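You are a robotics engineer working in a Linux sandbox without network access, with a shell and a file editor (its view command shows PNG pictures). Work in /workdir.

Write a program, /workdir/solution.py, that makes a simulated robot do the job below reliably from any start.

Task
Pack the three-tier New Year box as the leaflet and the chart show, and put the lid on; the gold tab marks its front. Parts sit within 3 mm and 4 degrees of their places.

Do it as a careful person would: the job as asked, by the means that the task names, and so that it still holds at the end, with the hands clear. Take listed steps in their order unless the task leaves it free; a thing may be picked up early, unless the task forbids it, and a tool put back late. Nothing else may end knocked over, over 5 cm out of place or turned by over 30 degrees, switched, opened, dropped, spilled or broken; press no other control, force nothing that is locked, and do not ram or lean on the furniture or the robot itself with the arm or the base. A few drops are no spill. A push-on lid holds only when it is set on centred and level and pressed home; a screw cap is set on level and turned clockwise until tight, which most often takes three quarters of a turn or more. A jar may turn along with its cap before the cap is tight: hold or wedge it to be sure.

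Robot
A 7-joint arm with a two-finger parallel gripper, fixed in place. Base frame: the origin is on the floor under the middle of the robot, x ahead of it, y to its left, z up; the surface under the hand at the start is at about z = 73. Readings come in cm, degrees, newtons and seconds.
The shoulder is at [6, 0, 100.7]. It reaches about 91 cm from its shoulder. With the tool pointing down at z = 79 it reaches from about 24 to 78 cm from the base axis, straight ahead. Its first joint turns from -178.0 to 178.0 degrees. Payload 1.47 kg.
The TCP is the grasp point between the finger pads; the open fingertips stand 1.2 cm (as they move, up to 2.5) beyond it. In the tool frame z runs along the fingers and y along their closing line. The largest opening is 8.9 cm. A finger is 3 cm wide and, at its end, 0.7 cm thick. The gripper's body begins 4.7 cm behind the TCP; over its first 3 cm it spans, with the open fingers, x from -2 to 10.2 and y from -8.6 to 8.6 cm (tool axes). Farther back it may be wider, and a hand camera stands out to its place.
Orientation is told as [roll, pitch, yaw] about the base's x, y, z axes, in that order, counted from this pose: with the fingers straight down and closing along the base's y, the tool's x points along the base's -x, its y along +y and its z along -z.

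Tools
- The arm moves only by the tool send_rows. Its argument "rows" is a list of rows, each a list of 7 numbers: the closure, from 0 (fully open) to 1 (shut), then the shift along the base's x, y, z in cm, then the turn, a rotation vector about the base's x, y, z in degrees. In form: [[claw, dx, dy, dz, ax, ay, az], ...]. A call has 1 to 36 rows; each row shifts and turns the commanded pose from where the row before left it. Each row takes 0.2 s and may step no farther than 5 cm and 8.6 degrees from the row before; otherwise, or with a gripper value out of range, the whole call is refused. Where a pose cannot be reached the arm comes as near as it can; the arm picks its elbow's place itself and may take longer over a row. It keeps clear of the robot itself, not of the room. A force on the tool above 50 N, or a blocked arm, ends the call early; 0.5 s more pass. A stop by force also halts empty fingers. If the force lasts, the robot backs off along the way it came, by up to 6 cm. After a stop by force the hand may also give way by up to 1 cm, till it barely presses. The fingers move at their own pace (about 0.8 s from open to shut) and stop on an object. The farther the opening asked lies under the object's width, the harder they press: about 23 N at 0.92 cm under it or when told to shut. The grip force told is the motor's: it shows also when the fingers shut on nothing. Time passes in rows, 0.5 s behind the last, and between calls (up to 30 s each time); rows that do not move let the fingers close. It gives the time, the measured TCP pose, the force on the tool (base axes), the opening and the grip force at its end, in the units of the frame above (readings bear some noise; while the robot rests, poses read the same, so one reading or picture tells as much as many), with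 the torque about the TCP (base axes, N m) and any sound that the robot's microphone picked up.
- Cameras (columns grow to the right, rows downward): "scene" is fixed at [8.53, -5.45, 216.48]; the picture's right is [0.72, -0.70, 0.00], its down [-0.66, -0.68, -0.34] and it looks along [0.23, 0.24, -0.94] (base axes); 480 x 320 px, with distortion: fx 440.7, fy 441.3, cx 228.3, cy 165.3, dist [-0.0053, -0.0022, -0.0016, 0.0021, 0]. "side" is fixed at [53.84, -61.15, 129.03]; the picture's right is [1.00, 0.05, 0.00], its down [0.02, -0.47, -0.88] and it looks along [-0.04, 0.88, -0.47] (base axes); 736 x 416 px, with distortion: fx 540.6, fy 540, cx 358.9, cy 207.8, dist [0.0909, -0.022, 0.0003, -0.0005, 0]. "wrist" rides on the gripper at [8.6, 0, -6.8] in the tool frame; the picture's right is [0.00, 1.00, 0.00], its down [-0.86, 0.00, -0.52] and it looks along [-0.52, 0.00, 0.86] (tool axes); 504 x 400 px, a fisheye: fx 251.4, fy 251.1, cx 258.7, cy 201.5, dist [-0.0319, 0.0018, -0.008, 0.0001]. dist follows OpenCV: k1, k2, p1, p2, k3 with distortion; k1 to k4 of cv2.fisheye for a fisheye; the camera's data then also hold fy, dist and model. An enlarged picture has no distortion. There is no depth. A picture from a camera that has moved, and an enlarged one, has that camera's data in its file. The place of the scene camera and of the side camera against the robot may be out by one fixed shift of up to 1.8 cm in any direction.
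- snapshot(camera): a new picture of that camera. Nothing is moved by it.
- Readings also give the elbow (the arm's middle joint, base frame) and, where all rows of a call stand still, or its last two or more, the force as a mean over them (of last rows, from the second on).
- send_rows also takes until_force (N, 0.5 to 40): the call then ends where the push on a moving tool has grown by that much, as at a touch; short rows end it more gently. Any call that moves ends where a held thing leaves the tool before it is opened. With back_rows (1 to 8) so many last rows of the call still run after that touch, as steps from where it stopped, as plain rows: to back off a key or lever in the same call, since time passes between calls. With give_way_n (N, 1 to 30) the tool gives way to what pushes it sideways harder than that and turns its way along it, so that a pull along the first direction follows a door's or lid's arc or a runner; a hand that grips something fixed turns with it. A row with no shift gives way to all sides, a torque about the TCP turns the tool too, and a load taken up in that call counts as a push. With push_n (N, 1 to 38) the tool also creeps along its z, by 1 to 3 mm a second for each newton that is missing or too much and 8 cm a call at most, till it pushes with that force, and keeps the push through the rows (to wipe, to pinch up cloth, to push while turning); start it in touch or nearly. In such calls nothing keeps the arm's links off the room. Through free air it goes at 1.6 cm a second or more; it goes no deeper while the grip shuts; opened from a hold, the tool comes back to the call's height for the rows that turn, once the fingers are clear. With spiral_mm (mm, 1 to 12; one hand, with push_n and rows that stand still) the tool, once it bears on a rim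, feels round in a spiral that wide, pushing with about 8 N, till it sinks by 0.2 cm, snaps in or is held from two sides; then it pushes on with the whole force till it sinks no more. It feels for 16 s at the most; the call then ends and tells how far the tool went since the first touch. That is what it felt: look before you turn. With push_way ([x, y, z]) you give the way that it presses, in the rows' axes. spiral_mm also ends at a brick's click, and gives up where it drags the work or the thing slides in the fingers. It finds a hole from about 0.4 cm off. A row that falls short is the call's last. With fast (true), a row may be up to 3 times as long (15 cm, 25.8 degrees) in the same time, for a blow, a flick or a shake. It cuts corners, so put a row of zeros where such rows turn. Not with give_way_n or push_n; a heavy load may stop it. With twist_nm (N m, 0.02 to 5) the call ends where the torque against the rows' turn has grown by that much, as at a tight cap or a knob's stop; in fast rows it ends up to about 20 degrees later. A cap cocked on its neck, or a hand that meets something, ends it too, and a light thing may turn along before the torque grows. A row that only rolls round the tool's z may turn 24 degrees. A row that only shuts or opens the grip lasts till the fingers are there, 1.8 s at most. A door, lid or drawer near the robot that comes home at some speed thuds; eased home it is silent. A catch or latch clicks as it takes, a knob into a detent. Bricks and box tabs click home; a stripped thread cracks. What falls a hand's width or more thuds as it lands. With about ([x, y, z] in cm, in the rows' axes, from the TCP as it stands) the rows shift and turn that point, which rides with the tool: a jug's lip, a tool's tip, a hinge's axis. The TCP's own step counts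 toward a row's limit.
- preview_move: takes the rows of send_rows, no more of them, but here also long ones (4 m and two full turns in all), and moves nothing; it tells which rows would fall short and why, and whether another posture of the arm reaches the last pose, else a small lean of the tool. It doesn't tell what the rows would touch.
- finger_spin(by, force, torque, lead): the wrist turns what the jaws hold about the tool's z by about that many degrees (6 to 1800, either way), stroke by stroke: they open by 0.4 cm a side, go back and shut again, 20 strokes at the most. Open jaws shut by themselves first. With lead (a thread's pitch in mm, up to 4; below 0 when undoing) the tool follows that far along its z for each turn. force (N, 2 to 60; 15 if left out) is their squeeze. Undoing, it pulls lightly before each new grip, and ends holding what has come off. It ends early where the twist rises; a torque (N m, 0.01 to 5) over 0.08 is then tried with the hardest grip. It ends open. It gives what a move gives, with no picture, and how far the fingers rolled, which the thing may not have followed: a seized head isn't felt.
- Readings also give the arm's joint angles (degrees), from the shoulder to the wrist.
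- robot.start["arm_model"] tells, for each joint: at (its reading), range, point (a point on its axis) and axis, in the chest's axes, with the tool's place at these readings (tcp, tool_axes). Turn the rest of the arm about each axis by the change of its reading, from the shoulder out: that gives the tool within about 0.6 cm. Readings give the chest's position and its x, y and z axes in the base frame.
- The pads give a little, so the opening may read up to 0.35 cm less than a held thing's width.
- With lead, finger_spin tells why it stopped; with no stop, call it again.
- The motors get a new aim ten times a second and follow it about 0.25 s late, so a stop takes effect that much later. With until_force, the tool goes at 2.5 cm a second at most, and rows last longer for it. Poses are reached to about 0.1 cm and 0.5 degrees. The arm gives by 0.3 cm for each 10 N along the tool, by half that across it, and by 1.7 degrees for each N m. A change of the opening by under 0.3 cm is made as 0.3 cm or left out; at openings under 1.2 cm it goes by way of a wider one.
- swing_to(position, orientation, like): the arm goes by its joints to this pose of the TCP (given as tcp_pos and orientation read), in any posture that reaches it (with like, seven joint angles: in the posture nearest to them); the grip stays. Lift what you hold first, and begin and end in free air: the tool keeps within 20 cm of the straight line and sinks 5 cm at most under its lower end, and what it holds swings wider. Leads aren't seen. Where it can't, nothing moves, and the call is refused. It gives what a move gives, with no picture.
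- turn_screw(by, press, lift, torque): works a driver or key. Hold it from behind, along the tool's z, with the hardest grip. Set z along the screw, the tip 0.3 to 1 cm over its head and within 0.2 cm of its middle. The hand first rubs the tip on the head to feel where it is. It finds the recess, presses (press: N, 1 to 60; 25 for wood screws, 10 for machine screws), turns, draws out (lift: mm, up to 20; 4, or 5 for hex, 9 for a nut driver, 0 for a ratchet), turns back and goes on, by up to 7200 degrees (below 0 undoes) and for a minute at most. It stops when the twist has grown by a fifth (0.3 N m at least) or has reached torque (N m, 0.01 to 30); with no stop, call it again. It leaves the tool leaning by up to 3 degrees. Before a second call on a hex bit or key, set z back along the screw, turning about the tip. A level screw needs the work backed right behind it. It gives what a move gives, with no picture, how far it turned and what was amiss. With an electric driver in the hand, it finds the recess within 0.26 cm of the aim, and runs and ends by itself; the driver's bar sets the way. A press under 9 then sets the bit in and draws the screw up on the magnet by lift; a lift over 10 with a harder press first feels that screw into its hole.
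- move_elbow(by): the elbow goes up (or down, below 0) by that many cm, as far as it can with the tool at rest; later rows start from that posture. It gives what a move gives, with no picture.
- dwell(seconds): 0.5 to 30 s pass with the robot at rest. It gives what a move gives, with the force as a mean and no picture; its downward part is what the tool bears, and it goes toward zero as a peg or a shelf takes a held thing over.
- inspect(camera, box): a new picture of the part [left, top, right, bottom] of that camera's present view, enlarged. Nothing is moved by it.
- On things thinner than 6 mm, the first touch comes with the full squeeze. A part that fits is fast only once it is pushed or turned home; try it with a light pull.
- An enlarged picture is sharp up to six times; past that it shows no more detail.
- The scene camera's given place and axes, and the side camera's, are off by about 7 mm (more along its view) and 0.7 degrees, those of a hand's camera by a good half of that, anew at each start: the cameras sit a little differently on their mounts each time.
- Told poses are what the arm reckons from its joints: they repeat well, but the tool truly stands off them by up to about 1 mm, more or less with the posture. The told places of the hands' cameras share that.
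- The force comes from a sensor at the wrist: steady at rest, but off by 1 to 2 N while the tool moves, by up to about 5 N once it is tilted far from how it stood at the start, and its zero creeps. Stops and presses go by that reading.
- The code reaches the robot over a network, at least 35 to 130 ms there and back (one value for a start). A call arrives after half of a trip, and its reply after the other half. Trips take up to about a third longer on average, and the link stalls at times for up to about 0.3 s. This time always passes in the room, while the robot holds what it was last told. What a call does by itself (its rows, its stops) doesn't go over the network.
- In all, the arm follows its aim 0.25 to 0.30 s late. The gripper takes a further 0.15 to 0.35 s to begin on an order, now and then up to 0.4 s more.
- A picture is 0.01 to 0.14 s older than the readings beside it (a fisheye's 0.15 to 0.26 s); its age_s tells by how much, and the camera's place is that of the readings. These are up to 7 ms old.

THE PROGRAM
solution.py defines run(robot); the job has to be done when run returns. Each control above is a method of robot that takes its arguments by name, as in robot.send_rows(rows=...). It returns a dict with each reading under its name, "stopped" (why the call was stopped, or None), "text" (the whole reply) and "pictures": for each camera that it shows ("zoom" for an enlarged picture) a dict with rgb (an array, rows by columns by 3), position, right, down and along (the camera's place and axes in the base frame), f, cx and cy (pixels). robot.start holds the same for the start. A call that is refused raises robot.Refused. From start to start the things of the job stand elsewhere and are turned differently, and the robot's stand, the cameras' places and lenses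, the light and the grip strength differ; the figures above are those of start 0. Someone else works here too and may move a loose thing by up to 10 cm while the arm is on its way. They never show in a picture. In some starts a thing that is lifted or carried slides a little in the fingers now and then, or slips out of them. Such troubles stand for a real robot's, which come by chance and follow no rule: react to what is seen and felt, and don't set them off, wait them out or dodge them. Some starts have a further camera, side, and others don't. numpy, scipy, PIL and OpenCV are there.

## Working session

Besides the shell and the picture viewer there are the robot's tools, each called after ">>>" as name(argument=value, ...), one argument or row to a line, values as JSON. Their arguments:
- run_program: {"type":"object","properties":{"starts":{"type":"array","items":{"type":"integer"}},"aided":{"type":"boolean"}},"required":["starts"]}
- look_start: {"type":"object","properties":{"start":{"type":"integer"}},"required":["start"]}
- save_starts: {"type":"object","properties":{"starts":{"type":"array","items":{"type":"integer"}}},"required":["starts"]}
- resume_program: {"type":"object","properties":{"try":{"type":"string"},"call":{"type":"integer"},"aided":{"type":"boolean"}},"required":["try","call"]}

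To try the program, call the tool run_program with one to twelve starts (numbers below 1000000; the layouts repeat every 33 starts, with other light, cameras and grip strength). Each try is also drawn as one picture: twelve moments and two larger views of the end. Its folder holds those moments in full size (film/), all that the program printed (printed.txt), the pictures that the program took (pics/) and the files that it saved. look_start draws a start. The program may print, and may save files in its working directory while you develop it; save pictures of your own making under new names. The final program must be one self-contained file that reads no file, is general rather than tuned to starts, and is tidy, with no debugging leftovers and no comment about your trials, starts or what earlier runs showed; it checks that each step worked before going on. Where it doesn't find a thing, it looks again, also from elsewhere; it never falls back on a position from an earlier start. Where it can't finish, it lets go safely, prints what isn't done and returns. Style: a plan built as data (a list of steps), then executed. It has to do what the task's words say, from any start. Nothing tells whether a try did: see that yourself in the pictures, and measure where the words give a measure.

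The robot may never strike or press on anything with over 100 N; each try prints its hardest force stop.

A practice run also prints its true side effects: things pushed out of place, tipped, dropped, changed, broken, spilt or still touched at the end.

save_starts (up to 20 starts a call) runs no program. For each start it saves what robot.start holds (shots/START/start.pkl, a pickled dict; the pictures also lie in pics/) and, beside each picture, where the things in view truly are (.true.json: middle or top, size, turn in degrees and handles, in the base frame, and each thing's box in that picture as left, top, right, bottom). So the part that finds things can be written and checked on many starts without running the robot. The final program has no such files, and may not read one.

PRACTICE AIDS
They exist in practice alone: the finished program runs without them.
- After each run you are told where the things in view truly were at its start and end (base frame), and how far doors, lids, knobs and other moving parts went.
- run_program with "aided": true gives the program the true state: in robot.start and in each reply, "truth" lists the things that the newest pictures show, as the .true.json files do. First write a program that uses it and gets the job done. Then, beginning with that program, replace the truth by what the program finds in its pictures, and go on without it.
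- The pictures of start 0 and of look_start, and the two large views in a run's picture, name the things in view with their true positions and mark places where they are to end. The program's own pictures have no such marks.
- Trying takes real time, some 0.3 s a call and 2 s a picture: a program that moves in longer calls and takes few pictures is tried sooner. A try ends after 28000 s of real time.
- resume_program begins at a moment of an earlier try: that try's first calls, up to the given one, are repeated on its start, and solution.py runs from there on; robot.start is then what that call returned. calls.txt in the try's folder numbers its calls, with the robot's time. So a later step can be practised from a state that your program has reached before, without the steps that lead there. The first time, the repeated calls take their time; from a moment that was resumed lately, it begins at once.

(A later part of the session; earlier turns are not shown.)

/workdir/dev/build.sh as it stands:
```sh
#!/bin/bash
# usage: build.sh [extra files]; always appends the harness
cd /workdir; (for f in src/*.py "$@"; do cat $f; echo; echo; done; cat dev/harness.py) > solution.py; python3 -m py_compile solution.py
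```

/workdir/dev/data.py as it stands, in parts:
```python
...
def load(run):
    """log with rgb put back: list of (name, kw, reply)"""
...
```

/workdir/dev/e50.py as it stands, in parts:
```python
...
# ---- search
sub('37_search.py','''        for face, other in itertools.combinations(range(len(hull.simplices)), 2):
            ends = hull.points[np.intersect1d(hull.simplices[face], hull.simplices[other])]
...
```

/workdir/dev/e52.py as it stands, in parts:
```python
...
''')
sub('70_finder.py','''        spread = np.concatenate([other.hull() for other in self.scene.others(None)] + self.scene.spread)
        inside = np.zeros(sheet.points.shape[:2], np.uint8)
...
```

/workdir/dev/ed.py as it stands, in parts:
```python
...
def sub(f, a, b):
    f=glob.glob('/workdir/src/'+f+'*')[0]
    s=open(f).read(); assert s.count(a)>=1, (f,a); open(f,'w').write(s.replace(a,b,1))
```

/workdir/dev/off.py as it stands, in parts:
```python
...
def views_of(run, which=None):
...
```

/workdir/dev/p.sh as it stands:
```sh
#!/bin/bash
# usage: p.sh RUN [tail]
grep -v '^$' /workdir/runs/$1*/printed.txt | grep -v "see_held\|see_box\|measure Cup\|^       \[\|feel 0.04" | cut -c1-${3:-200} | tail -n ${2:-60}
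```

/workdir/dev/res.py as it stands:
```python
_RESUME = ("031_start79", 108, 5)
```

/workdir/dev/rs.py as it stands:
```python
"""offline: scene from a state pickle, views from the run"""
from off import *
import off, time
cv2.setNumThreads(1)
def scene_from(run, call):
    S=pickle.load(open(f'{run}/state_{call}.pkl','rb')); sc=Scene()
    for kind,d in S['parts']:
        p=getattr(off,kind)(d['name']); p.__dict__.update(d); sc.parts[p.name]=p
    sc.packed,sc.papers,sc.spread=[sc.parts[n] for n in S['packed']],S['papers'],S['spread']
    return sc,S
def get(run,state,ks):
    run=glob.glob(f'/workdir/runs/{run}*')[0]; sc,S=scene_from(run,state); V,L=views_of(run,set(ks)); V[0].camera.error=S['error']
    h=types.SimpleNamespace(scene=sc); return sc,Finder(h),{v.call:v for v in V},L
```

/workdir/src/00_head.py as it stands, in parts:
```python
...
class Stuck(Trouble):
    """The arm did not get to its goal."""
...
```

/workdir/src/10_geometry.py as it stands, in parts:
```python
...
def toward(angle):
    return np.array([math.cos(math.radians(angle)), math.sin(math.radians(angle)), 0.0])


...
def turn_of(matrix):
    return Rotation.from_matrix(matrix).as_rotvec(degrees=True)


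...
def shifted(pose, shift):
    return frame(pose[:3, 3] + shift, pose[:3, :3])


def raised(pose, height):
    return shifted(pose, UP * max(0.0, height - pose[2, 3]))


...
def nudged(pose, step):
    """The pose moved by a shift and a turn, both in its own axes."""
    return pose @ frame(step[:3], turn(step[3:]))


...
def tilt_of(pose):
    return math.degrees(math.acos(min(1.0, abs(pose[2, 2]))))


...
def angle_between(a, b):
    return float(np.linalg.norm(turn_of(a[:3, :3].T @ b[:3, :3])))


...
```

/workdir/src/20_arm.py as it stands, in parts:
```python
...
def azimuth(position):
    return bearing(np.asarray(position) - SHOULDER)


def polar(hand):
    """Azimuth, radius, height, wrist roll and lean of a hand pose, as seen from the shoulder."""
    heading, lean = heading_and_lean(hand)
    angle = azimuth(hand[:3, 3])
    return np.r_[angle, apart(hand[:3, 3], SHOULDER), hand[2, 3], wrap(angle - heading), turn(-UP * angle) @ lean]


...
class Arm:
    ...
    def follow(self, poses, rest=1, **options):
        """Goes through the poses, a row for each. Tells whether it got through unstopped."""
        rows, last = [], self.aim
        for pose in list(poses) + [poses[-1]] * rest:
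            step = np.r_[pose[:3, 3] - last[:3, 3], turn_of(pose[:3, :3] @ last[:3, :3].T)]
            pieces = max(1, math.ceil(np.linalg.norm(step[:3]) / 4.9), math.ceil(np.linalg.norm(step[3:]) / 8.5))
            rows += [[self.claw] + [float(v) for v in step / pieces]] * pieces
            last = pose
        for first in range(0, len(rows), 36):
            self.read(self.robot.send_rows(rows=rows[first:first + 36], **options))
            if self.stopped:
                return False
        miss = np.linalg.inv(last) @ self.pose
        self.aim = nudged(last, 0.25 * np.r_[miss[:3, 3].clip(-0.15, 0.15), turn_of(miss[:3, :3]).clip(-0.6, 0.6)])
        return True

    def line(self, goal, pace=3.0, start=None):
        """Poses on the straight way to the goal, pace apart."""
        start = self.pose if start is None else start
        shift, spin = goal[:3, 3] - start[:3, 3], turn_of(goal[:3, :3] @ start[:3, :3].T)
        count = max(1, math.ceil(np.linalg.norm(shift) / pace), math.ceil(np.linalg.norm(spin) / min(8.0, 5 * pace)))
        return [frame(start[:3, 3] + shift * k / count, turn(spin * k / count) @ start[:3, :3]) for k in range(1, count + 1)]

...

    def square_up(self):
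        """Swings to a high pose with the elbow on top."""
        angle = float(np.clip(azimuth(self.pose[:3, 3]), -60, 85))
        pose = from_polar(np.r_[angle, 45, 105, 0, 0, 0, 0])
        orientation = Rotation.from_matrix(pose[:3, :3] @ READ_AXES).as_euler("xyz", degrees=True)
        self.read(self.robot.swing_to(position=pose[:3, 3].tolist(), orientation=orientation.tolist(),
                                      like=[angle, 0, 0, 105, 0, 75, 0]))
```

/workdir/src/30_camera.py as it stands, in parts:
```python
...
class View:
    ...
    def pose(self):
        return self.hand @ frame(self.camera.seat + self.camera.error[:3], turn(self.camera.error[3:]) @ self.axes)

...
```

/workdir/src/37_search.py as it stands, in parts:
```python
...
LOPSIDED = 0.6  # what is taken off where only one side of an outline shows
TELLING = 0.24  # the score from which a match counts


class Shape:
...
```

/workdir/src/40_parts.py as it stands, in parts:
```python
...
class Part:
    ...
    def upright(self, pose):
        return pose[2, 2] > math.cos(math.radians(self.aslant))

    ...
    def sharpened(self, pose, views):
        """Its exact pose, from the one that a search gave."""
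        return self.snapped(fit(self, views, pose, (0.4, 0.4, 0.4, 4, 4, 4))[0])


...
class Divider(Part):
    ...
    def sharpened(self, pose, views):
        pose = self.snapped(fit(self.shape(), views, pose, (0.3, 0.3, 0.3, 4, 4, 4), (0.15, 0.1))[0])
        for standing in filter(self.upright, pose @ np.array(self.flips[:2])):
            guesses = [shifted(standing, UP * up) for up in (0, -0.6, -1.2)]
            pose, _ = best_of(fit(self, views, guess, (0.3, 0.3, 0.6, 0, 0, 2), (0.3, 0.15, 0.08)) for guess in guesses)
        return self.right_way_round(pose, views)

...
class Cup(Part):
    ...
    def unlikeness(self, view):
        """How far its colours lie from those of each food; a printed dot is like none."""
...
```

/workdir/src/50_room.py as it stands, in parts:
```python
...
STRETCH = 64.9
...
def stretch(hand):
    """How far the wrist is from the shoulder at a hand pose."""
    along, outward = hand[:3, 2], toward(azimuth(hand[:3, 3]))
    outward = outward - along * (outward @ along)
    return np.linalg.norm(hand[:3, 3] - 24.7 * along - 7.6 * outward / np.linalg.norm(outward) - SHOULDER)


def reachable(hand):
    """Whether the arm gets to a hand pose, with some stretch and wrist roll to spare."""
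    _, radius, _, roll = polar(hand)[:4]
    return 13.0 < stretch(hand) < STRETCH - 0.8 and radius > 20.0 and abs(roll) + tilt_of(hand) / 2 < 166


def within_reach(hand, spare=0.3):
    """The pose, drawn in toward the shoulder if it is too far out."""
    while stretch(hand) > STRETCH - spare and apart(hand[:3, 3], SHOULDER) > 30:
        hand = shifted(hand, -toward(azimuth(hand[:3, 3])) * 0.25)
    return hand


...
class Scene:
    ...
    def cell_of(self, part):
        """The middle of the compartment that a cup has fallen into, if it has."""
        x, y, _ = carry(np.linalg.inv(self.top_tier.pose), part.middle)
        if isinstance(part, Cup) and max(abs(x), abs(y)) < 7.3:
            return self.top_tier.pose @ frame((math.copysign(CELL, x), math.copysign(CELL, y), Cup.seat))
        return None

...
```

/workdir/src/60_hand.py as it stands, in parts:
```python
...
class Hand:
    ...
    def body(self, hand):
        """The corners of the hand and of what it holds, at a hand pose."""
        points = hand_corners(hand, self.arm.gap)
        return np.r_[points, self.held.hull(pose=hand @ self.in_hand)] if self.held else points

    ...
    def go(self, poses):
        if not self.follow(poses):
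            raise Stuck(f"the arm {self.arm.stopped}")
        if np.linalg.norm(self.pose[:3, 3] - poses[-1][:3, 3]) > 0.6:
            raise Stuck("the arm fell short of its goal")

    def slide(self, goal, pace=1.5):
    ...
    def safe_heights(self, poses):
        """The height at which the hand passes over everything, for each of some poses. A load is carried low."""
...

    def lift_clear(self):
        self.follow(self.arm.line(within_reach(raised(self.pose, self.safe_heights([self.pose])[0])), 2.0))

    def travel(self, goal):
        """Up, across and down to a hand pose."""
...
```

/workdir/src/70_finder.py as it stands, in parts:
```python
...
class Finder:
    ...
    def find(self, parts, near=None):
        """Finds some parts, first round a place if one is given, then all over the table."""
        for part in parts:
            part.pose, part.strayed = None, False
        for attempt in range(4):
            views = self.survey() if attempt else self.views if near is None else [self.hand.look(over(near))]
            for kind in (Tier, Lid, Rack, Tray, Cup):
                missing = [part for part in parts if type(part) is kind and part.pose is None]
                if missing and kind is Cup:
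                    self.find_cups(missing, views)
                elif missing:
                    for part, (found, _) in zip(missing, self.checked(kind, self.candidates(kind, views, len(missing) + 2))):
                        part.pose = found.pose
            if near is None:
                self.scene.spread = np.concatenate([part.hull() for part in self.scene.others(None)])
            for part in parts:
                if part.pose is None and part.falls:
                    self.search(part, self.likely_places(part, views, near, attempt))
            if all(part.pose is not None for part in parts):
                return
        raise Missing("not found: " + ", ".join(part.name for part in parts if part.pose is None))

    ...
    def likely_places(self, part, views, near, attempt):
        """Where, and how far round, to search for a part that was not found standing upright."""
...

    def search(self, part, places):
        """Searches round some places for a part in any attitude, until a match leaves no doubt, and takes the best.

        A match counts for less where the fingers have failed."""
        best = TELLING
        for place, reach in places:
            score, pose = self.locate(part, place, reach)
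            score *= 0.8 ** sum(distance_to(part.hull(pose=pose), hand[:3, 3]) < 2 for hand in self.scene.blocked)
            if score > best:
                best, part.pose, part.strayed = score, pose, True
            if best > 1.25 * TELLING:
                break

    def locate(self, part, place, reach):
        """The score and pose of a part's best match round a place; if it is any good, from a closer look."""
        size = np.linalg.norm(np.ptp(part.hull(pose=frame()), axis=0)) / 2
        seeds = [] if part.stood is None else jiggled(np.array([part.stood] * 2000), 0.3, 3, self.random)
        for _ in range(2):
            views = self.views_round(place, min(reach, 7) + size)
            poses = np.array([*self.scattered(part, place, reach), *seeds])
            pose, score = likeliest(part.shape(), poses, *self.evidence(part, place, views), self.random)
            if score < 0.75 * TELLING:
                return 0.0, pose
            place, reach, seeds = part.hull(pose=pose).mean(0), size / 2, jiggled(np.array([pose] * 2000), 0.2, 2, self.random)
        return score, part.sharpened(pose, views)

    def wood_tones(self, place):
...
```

```bash
cd /workdir && cp -r src src_old9 && cd dev && cat ed.py && cat > e60.py <<'E'
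from ed import *
sub('20_arm', '''        miss = np.linalg.inv(last) @ self.pose
        self.aim = nudged(last, 0.25 * np.r_[miss[:3, 3].clip(-0.15, 0.15), turn_of(miss[:3, :3]).clip(-0.6, 0.6)])
        return True
''', '''        miss = np.linalg.inv(last) @ self.pose
        if "push_n" in options:
            return True
        if np.linalg.norm(miss[:3, 3]) > 0.6 or angle_between(last, self.pose) > 4:
            self.stopped = "fell short of its goal"
            return False
        self.aim = nudged(last, 0.25 * np.r_[miss[:3, 3].clip(-0.15, 0.15), turn_of(miss[:3, :3]).clip(-0.6, 0.6)])
        return True
''')
sub('20_arm', '''        """Goes through the poses, a row for each. Tells whether it got through unstopped."""''', '''        """Goes through the poses, a row for each. Tells whether it got through."""''')
sub('60_hand', '''            raise Stuck(f"the arm {self.arm.stopped}")
        if np.linalg.norm(self.pose[:3, 3] - poses[-1][:3, 3]) > 0.6:
            raise Stuck("the arm fell short of its goal")
''', '''            raise Stuck(f"the arm {self.arm.stopped}")
''')
sub('60_hand', "Tells whether it got through unstopped.", "Tells whether it got through.")
sub('60_hand', '''    def lift_clear(self):
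        self.follow(self.arm.line(within_reach(raised(self.pose, self.safe_heights([self.pose])[0])), 2.0))

''', '')
sub('60_hand', '''    def square_up(self):
        self.lift_clear()
        try:
            self.arm.square_up()
        except self.robot.Refused:
            pass
''', '''    def square_up(self):
        """Gives the arm its usual posture. A swing may dip, so the hand first rises well clear; outward too, if it has to."""
        for out in (0, 4, 8):
            clear = shifted(raised(self.pose, self.safe_heights([self.pose])[0] + 4), toward(azimuth(self.pose[:3, 3])) * out)
            if self.follow(self.arm.line(within_reach(clear), 2.0)):
                with contextlib.suppress(self.robot.Refused):
                    self.arm.square_up()
                return
''')
sub('50_room', '''    """Whether the arm gets to a hand pose, with some stretch and wrist roll to spare."""
    _, radius, _, roll = polar(hand)[:4]
    return 13.0 < stretch(hand) < STRETCH - 0.8 and radius > 20.0 and abs(roll) + tilt_of(hand) / 2 < 166
''', '''    """Whether the arm gets to a hand pose, with some stretch and wrist roll to spare and the wrist off the robot's body."""
    (_, radius, _, roll), tilt = polar(hand)[:4], tilt_of(hand)
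    return 14.0 + tilt / 5.5 < stretch(hand) < STRETCH - 0.8 and radius > 20.0 and abs(roll) + tilt / 2 < 166
''')
sub('70_finder', "self.search(part, self.likely_places(part, views, near, attempt))", "self.search(part, self.likely_places(part, views, near, attempt), TELLING if attempt else CLEAR)")
sub('70_finder', '''    def search(self, part, places):
        """Searches round some places for a part in any attitude, until a match leaves no doubt, and takes the best.

        A match counts for less where the fingers have failed."""
        best = TELLING
''', '''    def search(self, part, places, best):
        """Searches round some places for a part in any attitude, until a match leaves no doubt. Takes the best, if it beats a score.

        A match counts for less where the fingers have failed."""
''')
sub('70_finder', "            if best > 1.25 * TELLING:\n", "            if best > CLEAR:\n")
sub('37_search', "TELLING = 0.24  # the score from which a match counts\n", "TELLING = 0.24  # the score from which a match counts\nCLEAR = 0.3     # the score from which it leaves no doubt\n")
sub('70_finder', '''        return score, part.sharpened(pose, views)
''', '''        pose = part.sharpened(pose, views)
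        return (0.0 if self.is_other_food(part, pose, views[1]) else score), pose

    def is_other_food(self, part, pose, view):
        """Whether a match for a cup is one that stands outside the box and plainly holds something else."""
        cup = Cup(part.name, pose)
        if not isinstance(part, Cup) or not cup.upright(pose) or self.scene.cell_of(cup) is not None:
            return False
        unlike = cup.unlikeness(view)
        return unlike[cup.name] > min(unlike.values()) + 0.3
''')
E
PYTHONPATH=. python3 e60.py && grep -n "lift_clear" ../src/*.py; cat t51.py
```

```text
import glob
def sub(f, a, b):
    f=glob.glob('/workdir/src/'+f+'*')[0]
    s=open(f).read(); assert s.count(a)>=1, (f,a); open(f,'w').write(s.replace(a,b,1))
from rs import *
np.set_printoptions(precision=2,suppress=True,linewidth=200)
def located(run,state,call):
    r=glob.glob(f'/workdir/runs/{run}*')[0]; sc,S=scene_from(r,state); L=load(r)
    d=[e for e in L[call][2]['dbg'] if e[0]=='locate'][-1]; p=sc.parts[d[2]]; p.pose=d[4]; p.strayed=True
    return sc,p
if __name__=='__main__':
    sc,p=located('031_start77',102,124)
    ob=sc.obstacles(p); T=sc.touches(p,ob); print(len(T),[ (t[:3,3],t[2,:3]) for t in T[:3]])
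    body=p.hull(pose=frame()); half=np.maximum(np.ptp(body,axis=0)/2-0.25,0.33); core=[(body.mean(0)-half,body.mean(0)+half)]
    print(yaw_of(p.pose),sc.table_under(p.hull()).min())
    for h in range(0,360,10):
        c=[clearance(ob,shifted(p.pose,toward(h)*l+0.45*UP),core,1.0) for l in np.arange(1.5,17,1.5)]
        if c[0]>0: print(h,np.array(c),[len(sc.ways_to_grip(p,p.rough_grips,ob,shifted(p.pose,toward(h)*l))) for l in np.arange(1.5,17,1.5)])
    for q in sc.others(p): print(q.name,q.position,yaw_of(q.pose))
```

```bash
cd /workdir/dev && cat rs.py | head -20; cat > t63.py <<'E'
from rs import *
np.set_printoptions(precision=2,suppress=True,linewidth=200)
for run in sorted(glob.glob('/workdir/runs/0[123]*')):
    try: L=pickle.load(open(run+'/log.pkl','rb'))
    except Exception: continue
    ev=[(k,e) for k,(n,kw,r) in enumerate(L) for e in r.get('dbg',[]) if e[0]=='locate' and e[1]=='Cup' and e[4][2,2]>0.98]
    if not ev: continue
    V,L=views_of(run,{k-2 for k,e in ev}); err=[r['camera_error'] for n,kw,r in L if 'camera_error' in r]
    for (k,e),v in zip(ev,V):
        if err: v.camera.error=err[-1]
        c=Cup(e[2],e[4]); u=c.unlikeness(v); T=L[k][2].get('truth') or []
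        t=min([x for x in T if 'cup' in x['name']],key=lambda x:np.linalg.norm(x['centre']-c.middle),default=None)
        print(os.path.basename(run),k,e[2],c.middle,'own %.2f'%u[e[2]],'best',min(u,key=u.get),'%.2f'%min(u.values()), t and (t['name'],t['centre']))
E
python3 t63.py | cut -c1-200
```

```text
"""offline: scene from a state pickle, views from the run"""
from off import *
import off, time
cv2.setNumThreads(1)
def scene_from(run, call):
    S=pickle.load(open(f'{run}/state_{call}.pkl','rb')); sc=Scene()
    for kind,d in S['parts']:
        p=getattr(off,kind)(d['name']); p.__dict__.update(d); sc.parts[p.name]=p
    sc.packed,sc.papers,sc.spread=[sc.parts[n] for n in S['packed']],S['papers'],S['spread']
    return sc,S
def get(run,state,ks):
    run=glob.glob(f'/workdir/runs/{run}*')[0]; sc,S=scene_from(run,state); V,L=views_of(run,set(ks)); V[0].camera.error=S['error']
    h=types.SimpleNamespace(scene=sc); return sc,Finder(h),{v.call:v for v in V},L
027_start39 382 kelp roll [38.3  29.15 81.06] own 9.00 best taro 9.00 ('kelp roll cup', [38.3, 29.2, 80.5])
027_start39 418 kelp roll [38.31 29.15 81.02] own 9.00 best taro 9.00 ('kelp roll cup', [38.3, 29.2, 80.5])
027_start39 430 kelp roll [38.31 29.12 81.1 ] own 9.00 best taro 9.00 ('kelp roll cup', [38.3, 29.2, 80.5])
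027_start39 442 kelp roll [38.28 29.13 81.14] own 9.00 best taro 9.00 ('kelp roll cup', [38.3, 29.2, 80.5])
027_start39 512 kelp roll [38.29 29.16 81.08] own 9.00 best taro 9.00 ('kelp roll cup', [38.3, 29.2, 80.5])
027_start39 566 kelp roll [38.31 29.14 81.1 ] own 9.00 best taro 9.00 ('kelp roll cup', [38.3, 29.2, 80.5])
027_start39 578 kelp roll [38.31 29.14 81.05] own 9.00 best taro 9.00 ('kelp roll cup', [38.3, 29.2, 80.5])
034_start106 211 taro [ 46.24 -25.26  75.82] own 0.70 best lotus root 0.22 ('lotus root cup', [46.1, -25.3, 75.8])
034_start106 223 taro [ 76.58 -17.47  76.56] own 0.58 best black bean 0.47 ('carrot cup', [61.6, -12.5, 75.4])
034_start106 253 taro [ 46.24 -25.27  75.79] own 0.70 best lotus root 0.22 ('lotus root cup', [46.1, -25.3, 75.8])
034_start106 265 taro [ 46.23 -25.24  75.83] own 0.70 best lotus root 0.22 ('lotus root cup', [46.1, -25.3, 75.8])
```

```bash
cd /workdir && echo '_RESUME = ("034_start105", 388, 3)' > dev/res.py && dev/build.sh dev/debug.py dev/res.py dev/state.py && echo ok
```

```text
ok
```

>>> resume_program(
  try="034_start105",
  call=388,
  aided=true,
)

```text
start 105: the program ran to its end; ended at 960 s after 96 calls; force stops 0; side effects: none; picture: runs/035_start105/film.png
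truly, at the start (base frame, cm): footed bottom tier middle [41.1, 34.4, 76.5], turned -144.0 degrees; lacquer tier middle [16.7, 42.8, 75.9], turned -49.0 degrees; lacquer tier middle [31.8, 55.0, 75.9], turned -51.0 degrees; lacquer lid middle [17.6, 69.0, 74.6], turned -51.0 degrees; long divider middle [8.0, 61.5, 75.6], turned -50.0 degrees; long divider middle [5.7, 59.6, 75.6], turned -50.0 degrees; long divider middle [3.4, 57.7, 75.6], turned -50.0 degrees; long divider middle [1.1, 55.7, 75.6], turned -50.0 degrees; long divider middle [-1.1, 53.8, 75.6], turned -50.0 degrees; short divider middle [-3.6, 52.0, 75.6], turned -50.0 degrees; taro cup middle [63.5, 5.7, 75.8], turned 21.0 degrees; carrot cup middle [57.8, 40.1, 74.8], turned -177.0 degrees; lotus root cup middle [73.8, 13.2, 75.8], turned -41.0 degrees; kelp roll cup middle [84.1, 7.2, 74.8], turned -58.0 degrees; black bean cup middle [72.2, 31.1, 74.8], turned -142.0 degrees; chestnut cup middle [50.3, 46.3, 74.8], turned -27.0 degrees
truly, at the end (base frame, cm): footed bottom tier middle [41.1, 34.4, 76.5], turned -144.0 degrees; lacquer tier middle [41.4, 34.2, 87.5], turned -54.0 degrees; lacquer tier middle [41.4, 34.2, 82.3], turned -54.0 degrees; lacquer lid middle [17.6, 69.0, 74.6], turned -51.0 degrees; long divider middle [41.4, 34.1, 76.9], turned -144.0 degrees; long divider middle [5.8, 59.6, 75.6], turned -50.0 degrees; long divider middle [41.4, 34.2, 82.1], turned -144.0 degrees; long divider middle [41.4, 34.1, 76.9], turned -54.0 degrees; long divider middle [41.3, 34.2, 82.1], turned -54.0 degrees; short divider middle [-3.5, 52.0, 75.6], turned -50.0 degrees; taro cup middle [46.7, 33.3, 76.9], turned 103.0 degrees; carrot cup middle [40.6, 28.9, 76.9], turned -126.0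 degrees; lotus root cup middle [42.2, 39.5, 76.9], turned 25.0 degrees; kelp roll cup middle [36.2, 35.0, 76.9], turned 8.0 degrees; black bean cup middle [46.6, 33.5, 82.1], turned -106.0 degrees; chestnut cup middle [40.6, 29.0, 82.1], turned 36.0 degrees
```

```bash
cd /workdir && dev/p.sh 035_start105 30 200
```

```text
   [32] NEXT salmon roe of 56 ways: width 4.55 open 7.0 pick [74.6  -8.38 76.75] up [-0.34  0.   -0.94] -> place [58.97 23.57 76.47] up [ 0.74  0.   -0.67] part up [-0.37  0.    0.93]
   [34] retrace Cup salmon roe: at [74.58 -8.66 75.28] yaw 93.1 tilt 90.0 d [ 0.12 -0.03 -0.06] sup 0.82
   [34] refine Cup salmon roe: at [74.58 -8.66 75.28] yaw 93.1 tilt 90.0 d [ 0.12 -0.03 -0.06] sup 0.82
   [36] lower f4.0: 0.04 over; side [-0.02  0.02] [-0.13 -0.1  -0.08] F [0.1, -0.2, -0.1] roll 81 
   [40] lower f3.0: 1.16 over; side [ 0.91 -0.07] [0.03 0.   0.35] F [-0.1, -0.4, 0.9] roll -36 STOP
   [54] refine Cup salmon roe: at [58.97 23.83 76.61] yaw 30.0 tilt 0.0 d [-0.05 -0.08 -0.09] sup 0.90
   [56] lower f4.0: -0.14 over; side [-0.06  0.  ] [-0.1  0.  -0. ] F [0.0, -0.1, -0.1] roll -6 
   [62] lower f3.0: 0.47 over; side [ 0.   -0.01] [ 0.1  -0.    0.11] F [-0.3, -0.3, 0.9] roll -32 STOP
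   [67] refine Cup salmon roe: at [36.22 35.06 82.94] yaw 80.7 tilt 0.0 d [-0.01  0.01 -0.01] sup 0.92
salmon roe: off [ 0.    0.   -0.01] turn [-0.   0.  -0.2] 
done: middle tier: salmon roe
   [67] STATE step middle tier: check
   [70] refine Cup black bean: at [46.71 33.44 82.92] yaw 80.9 tilt 0.0 d [ 0.02 -0.04 -0.05] sup 0.87
black bean: off [ 0.04  0.   -0.03] turn [-0.  0.  0.] 
   [73] refine Cup chestnut: at [40.65 29.02 82.94] yaw 80.9 tilt 0.0 d [-0.07  0.07  0.03] sup 0.88
chestnut: off [ 0.06 -0.07 -0.01] turn [-0.  0.  0.] 
   [76] refine Cup green bean: at [42.37 39.49 82.93] yaw 81.0 tilt 0.0 d [ 0.12 -0.03  0.  ] sup 0.88
green bean: off [-0.01 -0.07 -0.02] turn [0.  0.  0.2] 
   [79] refine Cup salmon roe: at [36.21 35.08 82.92] yaw 80.6 tilt 0.0 d [-0.07  0.02 -0.02] sup 0.92
salmon roe: off [-0.01  0.02 -0.03] turn [-0.   0.  -0.3] 
done: middle tier: check
   [79] STATE step top tier on
   [82] refine Tier top tier: at [16.8  42.89 78.79] yaw 41.1 tilt 0.5 d [ 0.05 -0.09 -0.05] sup 1.00
   [83] lower f4.0: -0.04 over; side [-0.    0.08] [-0.12  0.1  -0.15] F [0.2, -0.4, 0.2] roll 26 
   [89] lower f3.0: 0.45 over; side [-0.    0.03] [0.07 0.04 0.14] F [0.0, -0.2, -1.4] roll -0 STOP
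   [90] lower f6.0: 0.80 over; side [0.02 0.01] [ 0.  -0.  -0.1] F [0.1, -0.3, -1.5] roll -0 STOP
   [94] refine Tier top tier: at [41.5  34.21 90.4 ] yaw 35.7 tilt 0.9 d [0.04 0.02 0.  ] sup 1.00
top tier: off [0.04 0.02 0.  ] turn [ 0.8 -0.5 -0.2] 
done: top tier on
real time 169 s, cpu 35 s, 97 calls
```

```bash
cd /workdir && dev/build.sh dev/debug.py dev/state.py && cat dev/sum.sh && df -h /workdir | tail -1 && du -sh runs
```

```text
#!/bin/bash
# usage: sum.sh RUN : the events of each start
for r in /workdir/runs/$1*; do echo "== $r"; grep -v '^$' $r/printed.txt | grep '^[a-zA-Z]\|MISFIT\|LOCATED\|DRAG\|NUDGE\|stopped\|FELL\|INJECT\|NEXT\|REFUSED' | grep -v '^done\|: off .*\] $\|slipped out\|left the tool' | sed 's/ width / w /; s/ of [0-9]* ways//' | cut -c1-${2:-170}; done
/dev/vda        252G  8.9G   73G  11% /
6.1G	runs
```

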